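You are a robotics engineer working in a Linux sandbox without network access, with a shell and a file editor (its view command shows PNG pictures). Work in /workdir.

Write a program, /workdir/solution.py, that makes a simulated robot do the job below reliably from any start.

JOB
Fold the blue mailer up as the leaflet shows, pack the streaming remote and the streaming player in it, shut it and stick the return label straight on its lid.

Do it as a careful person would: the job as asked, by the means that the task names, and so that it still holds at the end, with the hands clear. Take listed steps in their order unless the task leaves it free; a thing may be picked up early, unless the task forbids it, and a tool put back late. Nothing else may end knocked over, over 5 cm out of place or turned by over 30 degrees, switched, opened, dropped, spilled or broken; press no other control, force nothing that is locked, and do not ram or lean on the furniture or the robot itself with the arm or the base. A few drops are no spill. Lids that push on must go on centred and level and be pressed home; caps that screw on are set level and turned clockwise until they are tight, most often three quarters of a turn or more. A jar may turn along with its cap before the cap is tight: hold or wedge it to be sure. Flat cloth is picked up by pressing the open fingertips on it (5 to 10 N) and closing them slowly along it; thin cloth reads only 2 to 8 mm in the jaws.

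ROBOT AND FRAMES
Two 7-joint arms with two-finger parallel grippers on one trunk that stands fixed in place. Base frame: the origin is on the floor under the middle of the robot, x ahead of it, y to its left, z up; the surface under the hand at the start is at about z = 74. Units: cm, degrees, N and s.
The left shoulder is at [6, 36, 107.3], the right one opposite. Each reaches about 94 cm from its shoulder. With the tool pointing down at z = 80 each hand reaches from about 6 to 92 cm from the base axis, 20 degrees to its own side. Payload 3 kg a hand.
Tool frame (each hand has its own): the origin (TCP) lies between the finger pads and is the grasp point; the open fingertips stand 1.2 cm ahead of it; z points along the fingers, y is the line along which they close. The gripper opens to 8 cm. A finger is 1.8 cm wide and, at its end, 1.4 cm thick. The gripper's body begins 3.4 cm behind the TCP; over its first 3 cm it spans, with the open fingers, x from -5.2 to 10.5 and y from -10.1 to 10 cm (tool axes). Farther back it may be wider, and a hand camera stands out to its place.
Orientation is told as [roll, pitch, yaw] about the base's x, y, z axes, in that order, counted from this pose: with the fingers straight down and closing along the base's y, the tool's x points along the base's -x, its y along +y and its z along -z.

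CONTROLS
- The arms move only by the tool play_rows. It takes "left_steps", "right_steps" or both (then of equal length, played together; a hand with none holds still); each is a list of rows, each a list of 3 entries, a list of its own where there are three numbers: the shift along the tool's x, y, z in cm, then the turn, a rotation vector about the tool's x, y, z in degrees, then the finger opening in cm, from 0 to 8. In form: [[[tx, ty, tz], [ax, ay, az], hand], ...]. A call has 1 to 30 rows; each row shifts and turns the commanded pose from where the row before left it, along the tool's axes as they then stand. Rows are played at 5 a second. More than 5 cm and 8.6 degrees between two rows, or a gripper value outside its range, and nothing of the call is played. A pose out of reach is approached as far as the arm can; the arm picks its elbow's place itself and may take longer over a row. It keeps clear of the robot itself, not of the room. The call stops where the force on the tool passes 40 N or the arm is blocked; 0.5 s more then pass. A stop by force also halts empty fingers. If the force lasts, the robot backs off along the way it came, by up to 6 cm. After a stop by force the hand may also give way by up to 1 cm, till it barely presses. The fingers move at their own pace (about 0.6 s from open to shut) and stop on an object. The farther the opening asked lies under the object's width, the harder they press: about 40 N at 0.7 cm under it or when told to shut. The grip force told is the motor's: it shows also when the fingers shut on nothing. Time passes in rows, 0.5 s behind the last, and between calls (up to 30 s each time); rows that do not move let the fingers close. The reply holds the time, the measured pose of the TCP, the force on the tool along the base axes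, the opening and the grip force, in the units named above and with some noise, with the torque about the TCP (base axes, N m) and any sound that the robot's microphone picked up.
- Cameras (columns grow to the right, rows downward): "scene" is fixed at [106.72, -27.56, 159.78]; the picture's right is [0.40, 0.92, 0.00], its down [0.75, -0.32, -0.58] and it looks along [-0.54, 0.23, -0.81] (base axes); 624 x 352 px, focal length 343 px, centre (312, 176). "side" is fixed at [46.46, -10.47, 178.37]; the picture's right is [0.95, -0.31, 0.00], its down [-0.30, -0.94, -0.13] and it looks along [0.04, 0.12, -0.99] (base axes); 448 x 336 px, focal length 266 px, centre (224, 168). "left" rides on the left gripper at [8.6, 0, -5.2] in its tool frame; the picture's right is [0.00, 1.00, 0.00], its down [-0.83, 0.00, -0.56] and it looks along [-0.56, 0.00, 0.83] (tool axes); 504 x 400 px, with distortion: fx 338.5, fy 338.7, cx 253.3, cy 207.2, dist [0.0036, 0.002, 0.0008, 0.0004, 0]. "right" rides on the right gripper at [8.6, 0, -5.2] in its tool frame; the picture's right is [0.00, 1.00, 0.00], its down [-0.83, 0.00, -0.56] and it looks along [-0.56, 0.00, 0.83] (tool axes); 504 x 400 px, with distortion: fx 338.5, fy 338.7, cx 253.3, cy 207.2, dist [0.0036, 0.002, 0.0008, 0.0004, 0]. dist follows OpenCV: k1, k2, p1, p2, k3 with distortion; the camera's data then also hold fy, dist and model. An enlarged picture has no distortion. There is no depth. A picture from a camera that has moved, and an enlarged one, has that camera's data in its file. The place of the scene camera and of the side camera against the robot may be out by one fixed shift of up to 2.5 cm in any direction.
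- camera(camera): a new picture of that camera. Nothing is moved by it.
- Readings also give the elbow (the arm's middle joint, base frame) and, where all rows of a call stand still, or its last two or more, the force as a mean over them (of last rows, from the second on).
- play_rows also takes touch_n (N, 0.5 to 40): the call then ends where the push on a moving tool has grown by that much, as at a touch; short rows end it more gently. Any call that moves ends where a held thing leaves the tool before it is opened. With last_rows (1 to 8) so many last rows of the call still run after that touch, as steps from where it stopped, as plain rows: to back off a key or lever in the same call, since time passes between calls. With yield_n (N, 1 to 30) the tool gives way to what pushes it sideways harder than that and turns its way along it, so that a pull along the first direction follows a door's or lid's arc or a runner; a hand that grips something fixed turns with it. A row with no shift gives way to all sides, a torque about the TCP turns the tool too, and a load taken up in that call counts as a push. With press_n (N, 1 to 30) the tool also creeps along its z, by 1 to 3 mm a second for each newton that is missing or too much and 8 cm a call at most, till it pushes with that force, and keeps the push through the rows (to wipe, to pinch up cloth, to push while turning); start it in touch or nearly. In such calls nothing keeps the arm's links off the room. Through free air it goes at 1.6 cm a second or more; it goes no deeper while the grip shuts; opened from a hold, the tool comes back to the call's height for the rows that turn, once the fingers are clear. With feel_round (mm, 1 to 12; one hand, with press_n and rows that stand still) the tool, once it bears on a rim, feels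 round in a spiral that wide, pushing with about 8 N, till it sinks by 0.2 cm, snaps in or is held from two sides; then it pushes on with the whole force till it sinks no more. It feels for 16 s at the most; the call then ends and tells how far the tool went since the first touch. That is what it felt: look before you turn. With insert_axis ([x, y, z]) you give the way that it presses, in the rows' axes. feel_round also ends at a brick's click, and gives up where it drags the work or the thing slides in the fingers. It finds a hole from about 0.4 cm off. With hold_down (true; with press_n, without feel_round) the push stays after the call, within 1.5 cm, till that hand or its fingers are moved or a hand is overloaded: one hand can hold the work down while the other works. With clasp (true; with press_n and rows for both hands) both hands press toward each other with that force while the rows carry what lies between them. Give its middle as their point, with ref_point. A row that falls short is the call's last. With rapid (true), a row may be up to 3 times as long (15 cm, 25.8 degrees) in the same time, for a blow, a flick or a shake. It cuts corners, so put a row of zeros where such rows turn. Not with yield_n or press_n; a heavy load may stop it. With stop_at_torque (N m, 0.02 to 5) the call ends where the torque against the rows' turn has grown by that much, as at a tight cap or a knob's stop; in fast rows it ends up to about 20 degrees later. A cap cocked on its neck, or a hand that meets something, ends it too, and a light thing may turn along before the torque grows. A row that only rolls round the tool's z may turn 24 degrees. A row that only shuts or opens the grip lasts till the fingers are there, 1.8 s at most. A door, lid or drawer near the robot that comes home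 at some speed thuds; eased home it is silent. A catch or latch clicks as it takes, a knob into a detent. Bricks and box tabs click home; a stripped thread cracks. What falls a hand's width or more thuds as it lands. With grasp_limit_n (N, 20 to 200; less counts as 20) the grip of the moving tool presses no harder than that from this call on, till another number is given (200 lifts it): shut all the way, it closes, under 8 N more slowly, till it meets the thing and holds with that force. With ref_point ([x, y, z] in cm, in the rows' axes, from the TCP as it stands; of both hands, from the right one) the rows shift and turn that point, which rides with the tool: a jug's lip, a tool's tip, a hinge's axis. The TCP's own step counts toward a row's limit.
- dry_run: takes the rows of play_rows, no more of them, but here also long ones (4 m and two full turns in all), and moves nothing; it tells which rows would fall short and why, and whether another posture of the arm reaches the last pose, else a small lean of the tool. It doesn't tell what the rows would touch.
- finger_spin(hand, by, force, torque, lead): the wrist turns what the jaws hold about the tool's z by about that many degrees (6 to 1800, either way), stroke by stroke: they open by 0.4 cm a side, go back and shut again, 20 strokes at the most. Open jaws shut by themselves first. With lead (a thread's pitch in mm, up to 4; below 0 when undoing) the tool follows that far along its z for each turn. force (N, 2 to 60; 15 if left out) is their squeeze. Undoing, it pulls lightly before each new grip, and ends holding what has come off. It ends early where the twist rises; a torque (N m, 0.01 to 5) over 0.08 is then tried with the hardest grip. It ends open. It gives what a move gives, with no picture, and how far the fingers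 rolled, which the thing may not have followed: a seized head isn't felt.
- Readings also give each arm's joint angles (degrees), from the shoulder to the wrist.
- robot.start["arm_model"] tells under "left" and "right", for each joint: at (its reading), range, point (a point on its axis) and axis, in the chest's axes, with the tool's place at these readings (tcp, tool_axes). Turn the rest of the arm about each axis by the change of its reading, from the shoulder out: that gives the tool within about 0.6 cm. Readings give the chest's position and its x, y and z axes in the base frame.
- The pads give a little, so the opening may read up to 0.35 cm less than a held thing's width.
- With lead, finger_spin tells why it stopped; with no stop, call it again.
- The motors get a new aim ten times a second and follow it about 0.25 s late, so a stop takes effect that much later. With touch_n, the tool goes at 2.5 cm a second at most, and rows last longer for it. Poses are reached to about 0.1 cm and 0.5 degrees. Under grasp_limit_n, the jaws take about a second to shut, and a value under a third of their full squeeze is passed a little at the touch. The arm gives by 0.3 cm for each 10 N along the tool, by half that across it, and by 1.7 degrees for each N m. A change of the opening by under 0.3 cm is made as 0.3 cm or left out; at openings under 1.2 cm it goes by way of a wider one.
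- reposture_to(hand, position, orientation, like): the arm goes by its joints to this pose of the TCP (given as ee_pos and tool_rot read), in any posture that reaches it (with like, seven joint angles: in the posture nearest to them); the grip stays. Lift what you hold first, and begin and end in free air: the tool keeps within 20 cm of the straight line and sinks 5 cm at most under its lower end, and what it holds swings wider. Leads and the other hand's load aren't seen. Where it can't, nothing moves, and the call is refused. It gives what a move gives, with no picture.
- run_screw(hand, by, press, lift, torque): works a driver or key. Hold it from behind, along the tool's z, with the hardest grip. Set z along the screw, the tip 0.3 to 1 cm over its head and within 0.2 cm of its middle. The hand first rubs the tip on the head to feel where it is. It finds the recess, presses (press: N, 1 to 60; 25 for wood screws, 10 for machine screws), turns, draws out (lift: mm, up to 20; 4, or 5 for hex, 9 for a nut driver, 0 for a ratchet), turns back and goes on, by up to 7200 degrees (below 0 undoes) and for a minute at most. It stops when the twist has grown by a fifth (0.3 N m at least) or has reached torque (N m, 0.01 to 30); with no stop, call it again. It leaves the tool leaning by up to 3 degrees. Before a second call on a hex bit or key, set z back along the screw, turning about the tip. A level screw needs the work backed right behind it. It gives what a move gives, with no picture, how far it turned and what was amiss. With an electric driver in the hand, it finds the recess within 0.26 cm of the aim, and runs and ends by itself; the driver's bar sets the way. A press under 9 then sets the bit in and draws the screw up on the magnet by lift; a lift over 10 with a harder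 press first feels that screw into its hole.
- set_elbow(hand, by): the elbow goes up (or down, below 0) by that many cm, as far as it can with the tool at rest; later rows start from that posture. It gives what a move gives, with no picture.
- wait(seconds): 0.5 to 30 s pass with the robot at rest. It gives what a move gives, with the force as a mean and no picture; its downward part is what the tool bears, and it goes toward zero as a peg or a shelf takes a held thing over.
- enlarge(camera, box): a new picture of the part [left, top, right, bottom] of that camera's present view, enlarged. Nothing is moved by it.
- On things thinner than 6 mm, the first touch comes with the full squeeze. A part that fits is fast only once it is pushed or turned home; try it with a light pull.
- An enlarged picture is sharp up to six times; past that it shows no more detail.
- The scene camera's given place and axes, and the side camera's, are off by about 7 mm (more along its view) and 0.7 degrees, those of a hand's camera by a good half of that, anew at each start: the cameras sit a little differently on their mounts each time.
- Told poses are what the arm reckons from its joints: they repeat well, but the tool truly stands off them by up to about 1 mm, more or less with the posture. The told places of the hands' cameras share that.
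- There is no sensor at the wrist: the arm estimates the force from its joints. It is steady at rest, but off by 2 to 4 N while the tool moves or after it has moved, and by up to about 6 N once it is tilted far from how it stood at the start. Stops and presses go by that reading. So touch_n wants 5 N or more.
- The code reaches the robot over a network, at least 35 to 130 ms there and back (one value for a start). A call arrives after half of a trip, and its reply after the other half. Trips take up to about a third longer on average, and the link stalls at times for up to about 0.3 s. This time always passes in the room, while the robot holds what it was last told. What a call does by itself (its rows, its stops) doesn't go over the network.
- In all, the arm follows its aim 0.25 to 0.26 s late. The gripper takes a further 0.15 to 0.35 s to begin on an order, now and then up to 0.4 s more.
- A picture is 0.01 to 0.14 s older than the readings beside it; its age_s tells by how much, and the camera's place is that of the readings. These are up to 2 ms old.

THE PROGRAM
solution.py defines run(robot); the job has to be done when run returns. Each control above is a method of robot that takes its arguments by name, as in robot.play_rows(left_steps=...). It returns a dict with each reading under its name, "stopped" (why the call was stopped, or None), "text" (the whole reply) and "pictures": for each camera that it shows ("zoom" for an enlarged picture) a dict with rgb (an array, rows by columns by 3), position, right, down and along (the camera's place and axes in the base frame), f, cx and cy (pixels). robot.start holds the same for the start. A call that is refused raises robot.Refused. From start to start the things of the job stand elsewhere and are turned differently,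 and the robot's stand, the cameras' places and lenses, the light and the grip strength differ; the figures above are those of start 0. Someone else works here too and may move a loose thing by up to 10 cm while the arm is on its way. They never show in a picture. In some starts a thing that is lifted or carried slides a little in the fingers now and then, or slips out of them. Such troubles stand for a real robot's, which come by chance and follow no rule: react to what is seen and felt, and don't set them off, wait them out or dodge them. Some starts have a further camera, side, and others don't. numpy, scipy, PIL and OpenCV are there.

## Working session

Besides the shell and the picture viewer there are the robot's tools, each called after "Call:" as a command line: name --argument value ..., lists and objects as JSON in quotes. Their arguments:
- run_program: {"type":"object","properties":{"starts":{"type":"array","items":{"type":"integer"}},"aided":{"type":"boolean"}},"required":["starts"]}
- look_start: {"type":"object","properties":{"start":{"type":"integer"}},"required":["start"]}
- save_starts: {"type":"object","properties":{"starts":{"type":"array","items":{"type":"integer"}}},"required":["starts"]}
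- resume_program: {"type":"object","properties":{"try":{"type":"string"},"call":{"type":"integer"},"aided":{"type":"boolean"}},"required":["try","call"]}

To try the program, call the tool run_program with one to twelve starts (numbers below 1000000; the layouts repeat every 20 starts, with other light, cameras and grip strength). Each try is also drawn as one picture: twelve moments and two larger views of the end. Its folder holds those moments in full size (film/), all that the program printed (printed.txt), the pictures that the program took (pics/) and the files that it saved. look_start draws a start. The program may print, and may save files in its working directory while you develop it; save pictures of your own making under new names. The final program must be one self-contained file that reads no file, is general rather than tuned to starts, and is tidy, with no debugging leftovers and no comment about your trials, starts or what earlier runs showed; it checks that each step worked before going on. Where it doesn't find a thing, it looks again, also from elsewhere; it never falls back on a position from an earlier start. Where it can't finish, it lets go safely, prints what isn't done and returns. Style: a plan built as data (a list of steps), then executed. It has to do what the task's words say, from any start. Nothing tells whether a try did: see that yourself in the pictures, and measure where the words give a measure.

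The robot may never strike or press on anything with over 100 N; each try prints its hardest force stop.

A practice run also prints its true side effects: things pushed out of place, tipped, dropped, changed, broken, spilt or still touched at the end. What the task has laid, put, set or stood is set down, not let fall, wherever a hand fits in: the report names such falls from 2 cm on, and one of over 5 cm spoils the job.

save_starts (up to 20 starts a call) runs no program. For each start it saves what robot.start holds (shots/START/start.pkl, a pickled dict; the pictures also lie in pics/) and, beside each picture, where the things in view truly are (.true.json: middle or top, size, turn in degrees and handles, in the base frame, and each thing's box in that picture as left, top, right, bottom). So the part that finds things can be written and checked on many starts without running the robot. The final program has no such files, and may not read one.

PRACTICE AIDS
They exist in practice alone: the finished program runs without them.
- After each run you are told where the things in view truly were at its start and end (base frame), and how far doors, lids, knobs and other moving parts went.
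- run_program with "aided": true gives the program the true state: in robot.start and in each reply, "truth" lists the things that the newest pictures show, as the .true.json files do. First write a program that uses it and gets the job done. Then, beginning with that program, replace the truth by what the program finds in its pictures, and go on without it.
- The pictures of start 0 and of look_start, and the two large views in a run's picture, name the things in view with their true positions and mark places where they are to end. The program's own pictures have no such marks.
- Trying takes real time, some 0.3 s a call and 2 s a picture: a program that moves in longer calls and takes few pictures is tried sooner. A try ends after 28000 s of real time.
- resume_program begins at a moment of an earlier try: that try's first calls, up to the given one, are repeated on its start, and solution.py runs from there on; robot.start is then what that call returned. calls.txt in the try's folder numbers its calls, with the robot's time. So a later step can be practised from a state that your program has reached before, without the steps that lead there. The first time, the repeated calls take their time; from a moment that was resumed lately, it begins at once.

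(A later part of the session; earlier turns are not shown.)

View /workdir/v/a.png

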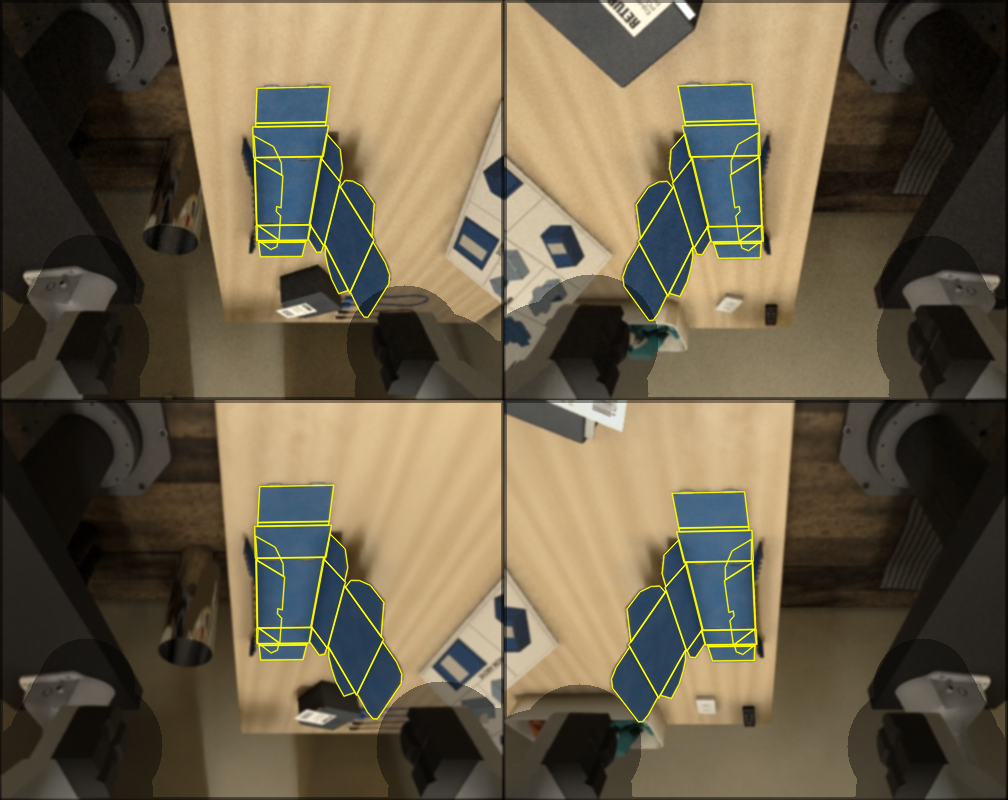

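```bash
cd /workdir && wc -l src/*.py && cat mk && cat src/a_core.py
```

```text
  225 src/a_core.py
  205 src/b_eyes.py
  149 src/c_things.py
  603 src/d_steps.py
  151 src/e_pack.py
  115 src/f_plan.py
   92 src/z_dev.py
 1540 total
#!/usr/bin/env python3
"mk [final] [last=N] [loud=a,b] [from=RUNDIR:STEP]"
import sys,glob,pickle,base64,py_compile
o=dict(a.split('=') for a in sys.argv[1:] if '=' in a)
s=''.join(open(f).read() for f in sorted(glob.glob('/workdir/src/[a-f]_*.py')))
if 'final' not in sys.argv:
    res=None
    if 'from' in o:
        r,k=o['from'].split(':'); d,=glob.glob(f'/workdir/runs/{r}*'); S=pickle.load(open(d+'/snap.pkl','rb'))[int(k)]; S['job'].setdefault('end',60); res=base64.b64encode(pickle.dumps((int(k),S))).decode(); print('resume',d.split('/')[-1],'call',S['n'])
    s+=open('/workdir/src/z_dev.py').read()+(open(o['exp']).read() if 'exp' in o else '')+f"RESUME={res!r}\nLAST={o.get('last',99)}\nLOUD=[{o.get('loud','')}]\n"
open('/workdir/solution.py','w').write(s); py_compile.compile('/workdir/solution.py',doraise=True)
import re
from collections import namedtuple

import numpy as np
import cv2
from scipy.spatial.transform import Rotation

cv2.setNumThreads(1)

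HANDS = ('left', 'right')
SIDE = {'left': 1, 'right': -1}
HAND = {1: 'left', -1: 'right'}
X, Y, Z = np.eye(3)
DOWN = np.diag([-1.0, 1.0, -1.0])
TIP = 1.2           # fingertips ahead of the TCP
TABLE = 74.0


class Trouble(Exception):
    """A step did not come out as it should."""


def vec(*a):
    return np.array(a, float)


def cs(deg):
    return np.cos(np.radians(deg)), np.sin(np.radians(deg))


def rot(axis, deg):
    axis = np.asarray(axis, float)
    return Rotation.from_rotvec(axis / np.linalg.norm(axis) * np.radians(deg)).as_matrix()


def ori(yaw=0.0, lean=0.0, to=0.0):
    """Fingers down, turned by yaw; then the body leaned by `lean` toward the azimuth `to`."""
    c, s = cs(to)
    return rot([-s, c, 0], lean) @ rot(Z, yaw) @ DOWN


def wrap(deg, middle=0.0, period=360.0):
    return (deg - middle + period / 2) % period - period / 2 + middle


class Frame:
    """A place and a turn about the vertical."""

    def __init__(self, origin, yaw):
        self.o, self.yaw, self.M = np.array(origin, float), float(yaw), rot(Z, yaw)

    def point(self, p):
        return self.o + np.asarray(p, float) @ self.M.T

    def local(self, p):
        return (np.asarray(p, float) - self.o) @ self.M

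    def pose(self, tip, R, grip):
        return self.point(tip), self.M @ R, grip

    def sub(self, origin, yaw):
        return Frame(self.point(origin), self.yaw + yaw)


def at(place, R, grip, part):
    """The pose that puts `part` (tool axes, from between the fingertips) at `place`."""
    return np.asarray(place, float) - R @ np.asarray(part, float), R, grip


def shifted(pose, by, grip=None):
    return pose[0] + np.asarray(by, float), pose[1], pose[2] if grip is None else grip


def tcp(pose):
    return pose[0] - TIP * pose[1][:, 2]


def row(a, b):
    """The row that takes a hand from one pose to the next."""
    spin = Rotation.from_matrix(a[1].T @ b[1]).as_rotvec(degrees=True)
    return [((tcp(b) - tcp(a)) @ a[1]).round(5).tolist(), spin.round(5).tolist(), float(np.clip(b[2], 0, 8))]


def reading(reply, h):
    """The pose of a hand as the robot tells it."""
    R = Rotation.from_euler('xyz', reply[h + '_tool_rot'], degrees=True).as_matrix() @ DOWN
    return np.array(reply[h + '_ee_pos']) + TIP * R[:, 2], R, float(np.clip(reply[h + '_gripper_width'], 0, 8))


# Out of the way, with the hand's camera looking at the work from the side.
PARK = {h: (vec(50, 36 * s, 111), ori(-90 * s, 16, 90 * s), 8.0) for h, s in SIDE.items()}
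PARK_JOINTS = (0, -20, -6, 133, 15, 69, -101)


class Arms:
    """Both arms. A pose is (point between the fingertips, tool axes, opening) in the base frame."""

    def __init__(self, robot):
        self.robot, self.reply, self.clicks = robot, robot.start, 0
        self.pose = {h: self.measured(h) for h in HANDS}

    def measured(self, h):
        return reading(self.reply, h)

    def width(self, h):
        return self.reply[h + '_gripper_width']

    def force(self, h):
        return np.array(self.reply[h + '_contact_force'])

    def call(self, control, **arguments):
        """Use a control, and count the clicks that were heard meanwhile."""
        reply = getattr(self.robot, control)(**arguments)
        self.clicks += reply['text'].partition('heard:')[2].split('\n')[0].count('click')
        return reply

    def resync(self, h):
        self.pose[h] = self.measured(h)[:2] + (self.pose[h][2],)

    def split(self, paths, step, turn):
        """The poses of each path, one for each row, with all hands in step."""
        paths = {h: [p] if isinstance(p, tuple) else list(p) for h, p in paths.items()}
        poses = {h: [self.pose[h]] for h in paths}
        for k in range(max(map(len, paths.values()))):
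            legs = {h: (poses[h][-1], path[min(k, len(path) - 1)]) for h, path in paths.items()}
            spins = {h: Rotation.from_matrix(a[1].T @ b[1]).as_rotvec() for h, (a, b) in legs.items()}
            n = int(np.ceil(max(max(np.linalg.norm(tcp(b) - tcp(a)) / step, np.degrees(np.linalg.norm(spins[h])) / turn, 1)
                                for h, (a, b) in legs.items())))
            for h, ((p, R, g), (q, _, opening)) in legs.items():
                poses[h] += [(p + (q - p) * f, R @ Rotation.from_rotvec(spins[h] * f).as_matrix(), g + (opening - g) * f)
                             for f in np.arange(1, n + 1) / n]
        return {h: path[1:] for h, path in poses.items()}

    def play(self, paths, step=3.0, turn=8.0, rest=0, again=0, **options):
        """Take each hand through its poses, going on `again` times after a stop. Returns why it stopped for good, or None."""
        poses = {h: path + path[-1:] * rest for h, path in self.split(paths, step, turn).items()}
        while all(poses.values()):
            rows = {h + '_steps': [row(a, b) for a, b in zip([self.pose[h]] + path, path[:30])] for h, path in poses.items()}
            self.reply = self.call('play_rows', **rows, **options)
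            short = re.search(r'out of reach.*short by ([\d.]+) cm.*', self.reply['text'])
            stopped = self.reply['stopped'] or short and short[0]
            found = re.search(r'row (\d+)', stopped or '')
            done = int(found[1]) - 1 if found else 30
            for h, path in poses.items():
                self.pose[h], poses[h] = path[:done + bool(found)][-1], path[done:]
            if stopped:
                for h in poses:
                    self.resync(h)
                again -= 0.1 if 'held thing' in stopped or short and float(short[1]) < 1 else 1
                if not found or again <= -1:
                    return stopped
                if short:
                    poses = {h: path[1:] for h, path in poses.items()}
                if all(poses.values()):
                    poses = {h: lead + poses[h][1:] for h, lead in self.split({h: p[0] for h, p in poses.items()}, 0.3, 2.0).items()}
        return None

    def both(self, paths, again=2, **options):
        """A move that has to run to its end."""
        stopped = self.play(paths, again=again, **options)
        if stopped:
            raise Trouble(stopped)

    def move(self, h, path, **options):
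        self.both({h: path}, **options)

    def settle(self, h, path, **options):
        """A move that ends in free air, where the measured place is taken as the commanded one."""
        self.move(h, path, rest=2, again=0, **options)
        self.pose[h] = (self.measured(h)[0],) + self.pose[h][1:]

    def grip(self, h, opening, **options):
        self.move(h, self.pose[h][:2] + (opening,), rest=2, **options)

    def rise(self, h, height):
        p, R, g = self.pose[h]
        if p[2] < height - 0.5:
            self.play({h: (vec(p[0], p[1], height), R, g)}, step=4.0, again=2)

    def reposture(self, h, goal, like):
        angles = Rotation.from_matrix(goal[1] @ DOWN).as_euler('xyz', degrees=True)
        self.reply = self.call('reposture_to', hand=h, position=tcp(goal).tolist(), orientation=angles.tolist(), like=list(like))
        self.resync(h)

    def swing(self, h, goal, like):
        """Go by the joints into the posture nearest to `like`, if need be by way of the parking place."""
        try:
            self.reposture(h, goal, like)
        except self.robot.Refused:
            self.reposture(h, PARK[h], PARK_JOINTS)
            self.reposture(h, goal, like)
        self.settle(h, goal)

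    def parked(self, h):
        return np.linalg.norm(self.pose[h][0] - PARK[h][0]) < 1

    def park(self, h, height):
        """Up to `height`, then by the joints to the side, which also leaves the wrist unflipped."""
        if not self.parked(h):
            self.rise(h, height)
            self.swing(h, PARK[h], PARK_JOINTS)

    @staticmethod
    def heading(h, R):
        """The tool's yaw, counted within the range that this wrist turns through."""
        x, y, z, w = Rotation.from_matrix(R @ DOWN).as_quat()
        return wrap(np.degrees(2 * np.arctan2(z, w)), -105.0 * SIDE[h])

    def travel(self, h, goal, height):
        """Up to `height`, across while turning the way the wrist allows, and down to the goal."""
        self.rise(h, height)
        if abs(self.reply[h + '_joint angles'][4]) > 100:
            height = max(height, TABLE + 26)
            self.park(h, height)
        top, R, g = self.pose[h]
        q, S, opening = goal
        over = vec(q[0], q[1], max(q[2], height))
        a, b = self.heading(h, R), self.heading(h, S)
        lean = [Rotation.from_matrix(T @ ori(yaw).T).as_rotvec() for T, yaw in ((R, a), (S, b))]
        n = int(abs(b - a) // 45) + 1
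        path = []
        for f in np.arange(1, n + 1) / n:
            tilt = Rotation.from_rotvec(lean[0] + (lean[1] - lean[0]) * f).as_matrix()
            path.append((top + (over - top) * f, tilt @ ori(a + (b - a) * f), opening))
        self.settle(h, path + [goal], step=4.0)
```

```bash
cd /workdir && cat src/b_eyes.py && cat src/c_things.py
```

```text
# ---------------------------------------------------------------- seeing

LENS, LENS_AXIS = vec(8.6, 0, -6.4), vec(-0.56, 0, 0.83)       # a hand's camera, from between its fingertips
HAND_BALLS = [(0, y, -7.5, 4.3) for y in (-7.5, -4, 0, 4, 7.5)] + [(8.8, 0, -7.5, 3), (5, 0, -9.5, 2.2), (0, 0, -13, 7.5), (0, 0, -20, 7.5)]


def arm_balls(reply, h, fingers_only):
    """Balls (x, y, z, radius) that cover an arm."""
    tip, R, opening = reading(reply, h)
    balls = [(0, s * (opening / 2 + y), z, r) for s in (1, -1) for y, z, r in ((0.7, -0.8, 1.5), (1, -2.2, 1.7), (1.2, -3.8, 2))]
    balls = [(*(tip + R @ b[:3]), b[3]) for b in balls + ([] if fingers_only else HAND_BALLS)]
    if not fingers_only:
        elbow, wrist = np.array(reply[h + '_elbow']), tip - 22 * R[:, 2]
        joints = (wrist, elbow, vec(6, 36 * SIDE[h], 107), vec(6, 36 * SIDE[h], TABLE))
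        balls += [(*p, 11.5) for a, b in zip(joints, joints[1:]) for p in np.linspace(a, b, 8)]
    return np.array(balls)


class View:
    """A picture, its camera, and which part of it no arm can be hiding."""

    def __init__(self, name, picture, reply, mount):
        self.name, self.mount = name, mount
        self.place = np.array(picture['position'])
        self.axes = np.array([picture[k] for k in ('right', 'down', 'along')])
        self.f, self.centre = vec(picture['f'], picture.get('fy', picture['f'])), vec(picture['cx'], picture['cy']) - 0.5
        K = np.array([[self.f[0], 0, self.centre[0]], [0, self.f[1], self.centre[1]], [0, 0, 1]])
        rgb = cv2.undistort(np.ascontiguousarray(picture['rgb']), K, np.array(picture.get('dist', [0] * 5), float))
        rgb = cv2.GaussianBlur(rgb.astype(np.float32), (0, 0), 0.8)
        r, g, b = np.moveaxis(rgb, -1, 0)
        warm = np.clip(r - b, 0, None) * (r > g) * (g > b) * (b > 0.45 * r)
        self.rgb = rgb / np.median(rgb[warm >= 0.7 * np.percentile(warm, 95)], axis=0)       # the table's wood becomes (1, 1, 1)
        self.free = np.zeros(rgb.shape[:2], np.uint8)
        self.free[3:-3, 3:-3] = 1
        for h in HANDS:
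            balls = arm_balls(reply, h, h == name)
            for (x, y), depth, r in zip(self.project(balls[:, :3]), self.local(balls[:, :3])[:, 2], balls[:, 3]):
                if depth > r:
                    slant = np.hypot(1, np.linalg.norm((vec(x, y) - self.centre) / self.f))
                    cv2.circle(self.free, (int(x), int(y)), int(self.f[0] * r * min(slant, 1.5) / depth), 0, -1)

    def camera(self):
        """The camera's place and axes, corrected for how it sits on its mount."""
        error = self.mount[self.name]
        return self.place + error[:3] @ self.axes, cv2.Rodrigues(np.radians(error[3:]))[0] @ self.axes

    def local(self, points):
        place, axes = self.camera()
        return (points - place) @ axes.T

    def project(self, points):
        p = self.local(points)
        return self.centre + self.f * p[..., :2] / np.maximum(p[..., 2:], 1.0)

    def sample(self, image, pixels):
        pixels = pixels.astype(np.float32)
        return cv2.remap(image, pixels[..., 0], pixels[..., 1], cv2.INTER_LINEAR)

    def scale(self, point):
        """Pixels to a centimetre at that point."""
        return self.f[0] / np.linalg.norm(point - self.place)


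def cover(shape, outlines):
    """A mask of the polygons, which are given in pixels."""
    mask = np.zeros(shape, np.uint8)
    for outline in outlines:
        cv2.fillPoly(mask, [np.rint(outline * 16).astype(np.int32)], 1, shift=4)
    return mask


def is_warm(rgb):
    """The colours of table and floor, which can only lie behind a thing. Shade is warmer than the light."""
    return rgb[..., 2] < np.interp(rgb[..., 0], (0.45, 0.8), (0.9, 1.2)) * rgb[..., 0]


class Fit:
    """Matches a shape to pictures. The shape turns a state and an eye's place into polygons."""

    def __init__(self, shape, views, mask, signal):
        self.shape, self.views = shape, views
        self.signals = [signal(v.rgb) for v in views]
        self.masks = [mask(v.rgb) for v in views]
        self.bare = [is_warm(v.rgb) & ~m for v, m in zip(views, self.masks)]

    @staticmethod
    def outlines(view, faces):
        return np.split(view.project(np.vstack(faces)), np.cumsum([len(f) for f in faces])[:-1])

    def shading(self, view, state, size, zoom):
        """A small picture of how light the faces should be: light from above leaves the upright ones dark."""
        faces, picture = self.shape(state, view.place), np.zeros(size, np.float32)
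        a, b, c = np.array([face[:3] for face in faces]).transpose(1, 0, 2)
        normal, middle = np.cross(b - a, c - b), np.array([face.sum(0) / len(face) for face in faces])
        upward = normal[:, 2] / np.linalg.norm(normal, axis=1) * np.sign(np.sum(normal * (view.place - a), axis=1))
        tones, outlines = np.interp(upward, (0, 0.25, 1), (0.36, 0.6, 1)), self.outlines(view, faces)
        for k in np.argsort(2 * middle[:, 2] - np.linalg.norm(middle - view.place, axis=1)):
            cv2.fillPoly(picture, [np.rint(outlines[k] * (16 * zoom)).astype(np.int32)], tones[k], shift=4)
        return picture

    def scorer(self, state):
        """A function of the state: the area (cm², summed over the views) that the shape covers rightly, less what it covers wrongly."""
        middle, layers = vec(state['x'], state['y'], TABLE), []
        for view, mask, bare in zip(self.views, self.masks, self.bare):
            zoom = min(1.0, 3.5 / view.scale(middle))
            area, tone = view.free / (zoom * view.scale(middle)) ** 2, view.rgb[..., 2]
            full = np.dstack([np.select([mask, bare], [1, -1], -0.3) * area, mask * area, tone / np.percentile(np.append(tone[mask], 1), 85)])
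            small = cv2.warpAffine(full.astype(np.float32), np.diag([zoom, zoom, 1])[:2], tuple(int(n * zoom) for n in mask.shape[::-1]))
            layers.append((view, zoom, *cv2.split(small)))

        def score(s):
            total = 0.0
            for view, zoom, vote, weight, tone in layers:
                shading = self.shading(view, s, vote.shape, zoom)
                on = np.flatnonzero(shading)
                total += vote.take(on).sum() - weight.take(on) @ np.clip(2.5 * np.abs(shading.take(on) - tone.take(on)) - 0.3, 0, 0.8)
            return total

        return score

    def misfit(self, state):
        """The largest area (cm²) in any view where the picture and the shape disagree, in and close around the shape."""
        areas = []
        for view, mask, bare in zip(self.views, self.masks, self.bare):
            scale, shape = view.scale(vec(state['x'], state['y'], TABLE)), cover(mask.shape, self.outlines(view, self.shape(state, view.place)))
            near = cv2.distanceTransform(1 - shape, cv2.DIST_L2, 3) < 3 * scale
            patch = cv2.connectedComponents(mask.astype(np.uint8))[1]
            joined = mask & np.isin(patch, patch[shape > 0])
            wrong = (np.where(shape, bare, joined) & near & (view.free > 0)).astype(np.uint8)
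            areas.append(cv2.morphologyEx(wrong, cv2.MORPH_OPEN, np.ones((int(0.9 * scale),) * 2, np.uint8)).sum() / scale ** 2)
        return max(areas)

    def search(self, state, spread, rounds=(1.0, 1.0, 0.5, 0.25, 0.12)):
        """Rough fit: try each value in turn over its spread, in ever finer steps."""
        score, guess = self.scorer(state), state

        def worth(s):
            return score(s) - sum(((s[k] - guess[k]) / spread[k]) ** 2 for k in spread)

        best = worth(state)
        for fine in rounds:
            for key, width in spread.items():
                for trial in [{**state, key: state[key] + d * width * fine / 4} for d in (-4, -3, -2, -1, 1, 2, 3, 4)]:
                    value = worth(trial)
                    if value > best:
                        best, state = value, trial
        return state

    def edges(self, k, state, reach):
        """Points along the silhouette (as weights on the corners), their normals, and where the picture has its edge."""
        view = self.views[k]
        outlines = self.outlines(view, self.shape(state, view.place))
        scale, first, rows = view.scale(vec(state['x'], state['y'], TABLE)), 0, []
        for outline in outlines:
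            side = np.roll(outline, -1, 0) - outline
            outward = np.sign(np.sum(outline[:, 0] * side[:, 1] - outline[:, 1] * side[:, 0]))
            for i, length in enumerate(np.linalg.norm(side, axis=1)):
                n = int(min(length / (0.5 * scale), 60))
                rows += [(first + i, first + (i + 1) % len(side), (j + 0.5) / n, *(outward * vec(side[i, 1], -side[i, 0]) / length)) for j in range(n)]
            first += len(side)
        rows, corners = np.array(rows).reshape(-1, 5), np.vstack(outlines)
        a, b, f, normal = rows[:, 0].astype(int), rows[:, 1].astype(int), rows[:, 2:3], rows[:, 3:]
        points = corners[a] * (1 - f) + corners[b] * f
        offsets = np.arange(-int(reach * scale) - 3, int(reach * scale) + 4)
        lines = points[:, None] + normal[:, None] * offsets[:, None]
        covered = view.sample(cover(view.free.shape, outlines), lines)
        keep = ~covered[:, offsets >= 2].any(1) & view.sample(view.free, lines).all(1)
        profile = view.sample(self.signals[k], lines)
        drop = profile[:, :-2] - profile[:, 2:]
        peak = np.argmax(drop[:, 1:-1] * (1 - 0.4 * np.abs(offsets[2:-2]) / offsets[-1]), axis=1) + 1
        left, mid, right = (drop[np.arange(len(peak)), peak + d] for d in (-1, 0, 1))
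        keep &= (mid > 0.06) & (mid >= left) & (mid >= right)
        found = offsets[peak + 1] + 0.5 * (left - right) / np.minimum(left - 2 * mid + right, -1e-5)
        return [x[keep] for x in (a, b, f, normal / scale, points + normal * found[:, None])]

    def refine(self, state, spread, mounts=(), reaches=(0.8, 0.8, 0.5, 0.5, 0.3, 0.3)):
        """Fine fit on the edges; the mounts of the named cameras are fitted along."""
        keys, mount = list(spread), self.views[0].mount
        sigma = np.concatenate([[spread[k] for k in keys]] + [[0.5] * 3 + [0.6] * 3] * len(mounts))
        prior = np.concatenate([[state[k] for k in keys], np.zeros(6 * len(mounts))])
        x = np.concatenate([prior[:len(keys)]] + [mount[c] for c in mounts])

        def unpack(x):
            mount.update(zip(mounts, x[len(keys):].reshape(-1, 6)))
            return {**state, **dict(zip(keys, x))}

        def misses(x):
            s, out = unpack(x), []
            for view, (a, b, f, normal, target) in zip(self.views, edges):
                corners = view.project(np.vstack(self.shape(s, view.place)))
                out.append(np.sum((corners[a] * (1 - f) + corners[b] * f - target) * normal, axis=1))
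            return np.concatenate(out)

        for reach in reaches:
            edges = [self.edges(k, unpack(x), reach) for k in range(len(self.views))]
            miss = misses(x)
            J = np.array([misses(x + step) - miss for step in np.eye(len(x)) * 0.01]).T * 100
            move = np.zeros(len(x))
            for _ in range(5):
                weight = 1 / (1 + ((miss + J @ move) / (reach / 3)) ** 2) ** 2 / 0.2 ** 2
                move = -np.linalg.solve(J.T * weight @ J + np.diag(sigma ** -2.0), J.T @ (weight * miss) + (x - prior) / sigma ** 2)
            x = x + move
        return unpack(x)


# ---------------------------------------------------------------- the things

def both_sides(*half):
    return list(half) + [(u, -v) for u, v in half[::-1]]


FRONT, BACK, SIDE_FOLD = -5.41, 5.39, 9.33
EAR = [(5.7, 9), (11.1, 9), (10.95, 11.65), (9.5, 14.03), (5.7, 14.03)]
# Each panel: its parent, a point on its crease, the way it lies from there, and its outline in the flat blank.
PANELS = {
    'front': (None, (FRONT, 0), (-1, 0), both_sides((FRONT, 9), (-11.31, 9), (-11.31, 1.15), (-10.35, 0.7))),
    'back': (None, (BACK, 0), (1, 0), both_sides((BACK, 9), (11.3, 9))),
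    'lid': ('back', (11.3, 0), (1, 0), both_sides((11.3, 8.3), (21.77, 8.3))),
    'tuck': ('lid', (21.77, 0), (1, 0), both_sides((21.77, 7.8), (25.1, 7.8), (26.55, 7.2), (27.16, 5.8))),
}
for _s in (1, -1):
    for _name, _parent, _v, _outline in (
            ('outer', None, SIDE_FOLD, [(-5.6, SIDE_FOLD), (5.6, SIDE_FOLD), (5.6, 15.24), (-5.6, 15.24)]),
            ('top', ('outer', _s), 15.24, [(-5.15, 15.24), (5.15, 15.24), (5.15, 15.9), (-5.15, 15.9)]),
            ('inner', ('top', _s), 15.9, [(-5.15, 15.9), (5.15, 15.9), (4.85, 21.7), (-4.85, 21.7)]),
            ('front ear', 'front', 9, [(-u, v) for u, v in EAR]),
            ('back ear', 'back', 9, EAR),
            ('wing', 'lid', 8.2, [(11.6, 8.2), (12.35, 10.4), (14.05, 12), (16.3, 13.25), (19.45, 13.25), (21.27, 8.2)])):
        PANELS[_name, _s] = _parent, (0, _v * _s), (0, _s), [(u, v * _s) for u, v in _outline]
FLAT = dict.fromkeys([*PANELS, 'tilt'], 0.0)        # the creases' angles, and how far the floor has rocked up about its back
CARD = {name: np.array([(u, v, 0) for u, v in panel[3]]) for name, panel in PANELS.items()}
CARD[None] = np.array([(u, v, 0) for u, v in both_sides((FRONT, SIDE_FOLD), (BACK, SIDE_FOLD))])


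def turn_about(axis, deg):
    return cv2.Rodrigues(np.asarray(axis, float) * np.radians(deg))[0]


def panel_frames(state):
    """For each panel, the turn and the shift that take it from the flat blank to its place."""
    R, rock, heel = turn_about(Z, state['yaw']), turn_about(Y, state['tilt']), vec(BACK, 0, 0)
    frames = {None: (R @ rock, vec(state['x'], state['y'], TABLE + 0.15) + R @ (heel - rock @ heel))}
    for name, (parent, crease, (du, dv), _) in PANELS.items():
        (R, t), fold, crease = frames[parent], turn_about((dv, -du, 0), state[name]), vec(*crease, 0)
        frames[name] = R @ fold, t + R @ (crease - fold @ crease)
    return frames


def mailer_faces(state, eye):
    """The faces of the card that are turned toward the eye."""
    return [CARD[name] @ R.T + t + 0.15 * np.sign((eye - t) @ R[:, 2]) * R[:, 2] for name, (R, t) in panel_frames(state).items()]


def height(state):
    return max(face[:, 2].max() for face in mailer_faces(state, Z))


def is_blue(rgb):
    r, g, b = np.moveaxis(rgb, -1, 0)
    return cv2.dilate(((b > 2.3 * r + 0.05) & (b > 1.55 * g)).astype(np.uint8), np.ones((3, 3), np.uint8)) > 0


def is_white(rgb):
    return ~is_warm(rgb) & (rgb[..., 0] > 0.42)


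def is_black(rgb):
    r, g, b = np.moveaxis(rgb, -1, 0)
    return ((r < 0.25) | (r < 0.55) & (b > 1.15 * r)) & ~is_blue(rgb)


# How a thing shows: which pixels may belong to it, and a signal that drops at its outline.
BLUE = is_blue, lambda rgb: rgb[..., 2] - 1.4 * rgb[..., 0]
WHITE = is_white, lambda rgb: 2 * (rgb[..., 2] - rgb[..., 0])
BLACK = is_black, lambda rgb: -rgb[..., 0]
PAPER = lambda rgb: is_white(rgb) & (rgb[..., 0] > 0.68), lambda rgb: rgb[..., 2]


class Slab:
    """A flat, square-cornered thing; its x runs along its length."""

    def __init__(self, name, length, width, height, colour):
        self.name, self.length, self.width, self.height, self.colour = name, length, width, height, colour

    def corners(self, margin=0.0):
        return np.array([(1, 1, 0), (-1, 1, 0), (-1, -1, 0), (1, -1, 0)]) * (self.length / 2 + margin, self.width / 2 + margin, 0)

    def faces(self, state, eye):
        foot = Frame((state['x'], state['y'], state['z']), state['yaw']).point(self.corners())
        top = foot + self.height * Z
        return [top] + [np.array([foot[k - 1], foot[k], top[k], top[k - 1]]) for k in range(4) if self.height]


REMOTE = Slab('the remote', 13.2, 3.6, 1.6, BLACK)
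PLAYER = Slab('the player', 8.8, 5.2, 1.7, WHITE)
LABEL = Slab('the label', 8.5, 6.0, 0.0, PAPER)
FEEDER = Slab('the feeder', 15.4, 12.0, 7.5, BLACK)      # with the label's free end; its middle lies 2.9 cm beyond the label's

PITCH = 0.25
GRID = np.stack(np.meshgrid(np.arange(15, 100, PITCH), np.arange(-70, 70, PITCH), indexing='ij'), -1)


def from_above(views, mask, z):
    """On the grid at height z: the share of the views that show the mask's colour there, and where any view sees."""
    points, hits, looks = np.dstack([GRID, np.full(GRID.shape[:2], z)]), 0.0, 0.0
    for view in views:
        pixels = view.project(points)
        seen = view.sample(view.free, pixels) * (view.local(points)[..., 2] > 1)
        hits, looks = hits + seen * view.sample(mask(view.rgb).astype(np.float32), pixels), looks + seen
    return (hits / np.maximum(looks, 1)).astype(np.float32), looks > 0


def find_blank(views):
    """The rough state of the flat blank, or None."""
    share, _ = from_above(views, is_blue, TABLE + 0.3)
    n, patch, stats, _ = cv2.connectedComponentsWithStats((share > 0.4).astype(np.uint8))
    if n < 2 or stats[1:, 4].max() * PITCH ** 2 < 500:
        return None
    x, y = GRID[patch == 1 + stats[1:, 4].argmax()].mean(0)
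    fit = Fit(mailer_faces, views, *BLUE)
    trials = [{**FLAT, 'x': x - 5.6 * cs(a)[0], 'y': y - 5.6 * cs(a)[1], 'yaw': float(a)} for a in range(-180, 180, 6)]
    return fit.search(max(trials, key=fit.scorer(trials[0])), {'x': 4, 'y': 4, 'yaw': 10})


def find_slab(views, slab, near, within):
    """The place of a thing that rests at the height of `near`, and `within` so many cm of it; or None."""
    z, where = near[2], np.linalg.norm(GRID - near[:2], axis=-1) < within
    share, seen = from_above(views, slab.colour[0], z + 0.7 * slab.height)
    share = np.where(seen, cv2.morphologyEx(share, cv2.MORPH_CLOSE, np.ones((5, 5), np.uint8)), 0.5).astype(np.float32)
    best, half = (0.55, None), int((slab.length / 2 + 3) / PITCH)
    for yaw in range(-90, 90, 6):
        inner, gap, outer = (cover((2 * half + 1,) * 2, [(slab.corners(m) @ rot(Z, yaw).T)[:, 1::-1] / PITCH + half]) for m in (-0.2, 0.6, 1.8))
        match = cv2.filter2D(share, -1, inner / inner.sum() - (outer - gap) / (outer - gap).sum()) * where
        if match.max() > best[0]:
            x, y = GRID.reshape(-1, 2)[match.argmax()]
            best = match.max(), {'x': x, 'y': y, 'z': z, 'yaw': float(yaw)}
    if best[1] is None:
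        return None
    state = Fit(slab.faces, views, *slab.colour).refine(best[1], {'x': 1, 'y': 1, 'yaw': 8}, reaches=(0.5, 0.4, 0.3, 0.3))
    return Frame((state['x'], state['y'], z), state['yaw'])


def find_edge(views, middle, inward):
    """Where the table's top ends, within 15 cm of `middle`; `inward` is the way from the floor onto the top, along x or y."""
    red, seen = from_above(views, lambda rgb: np.minimum(rgb[..., 0], 0.8), TABLE)
    axis = int(inward[1] != 0)
    lines = [GRID[:, 0, 0], GRID[0, :, 1]]
    near = np.ix_(np.abs(lines[0] - middle[0]) < (15, 11)[axis], np.abs(lines[1] - middle[1]) < (30, 15)[axis])
    red, seen, line = np.moveaxis(red[near], axis, 0), np.moveaxis(seen[near], axis, 0), lines[axis][near[axis].ravel()]
    rise = (inward[axis] * (red[2:] - red[:-2]) * (seen[2:] & seen[:-2])).mean(1)
    k = rise[1:-1].argmax() + 1
    return float(np.average(line[k:k + 3], weights=np.maximum(rise[k - 1:k + 2], 1e-6)))
```

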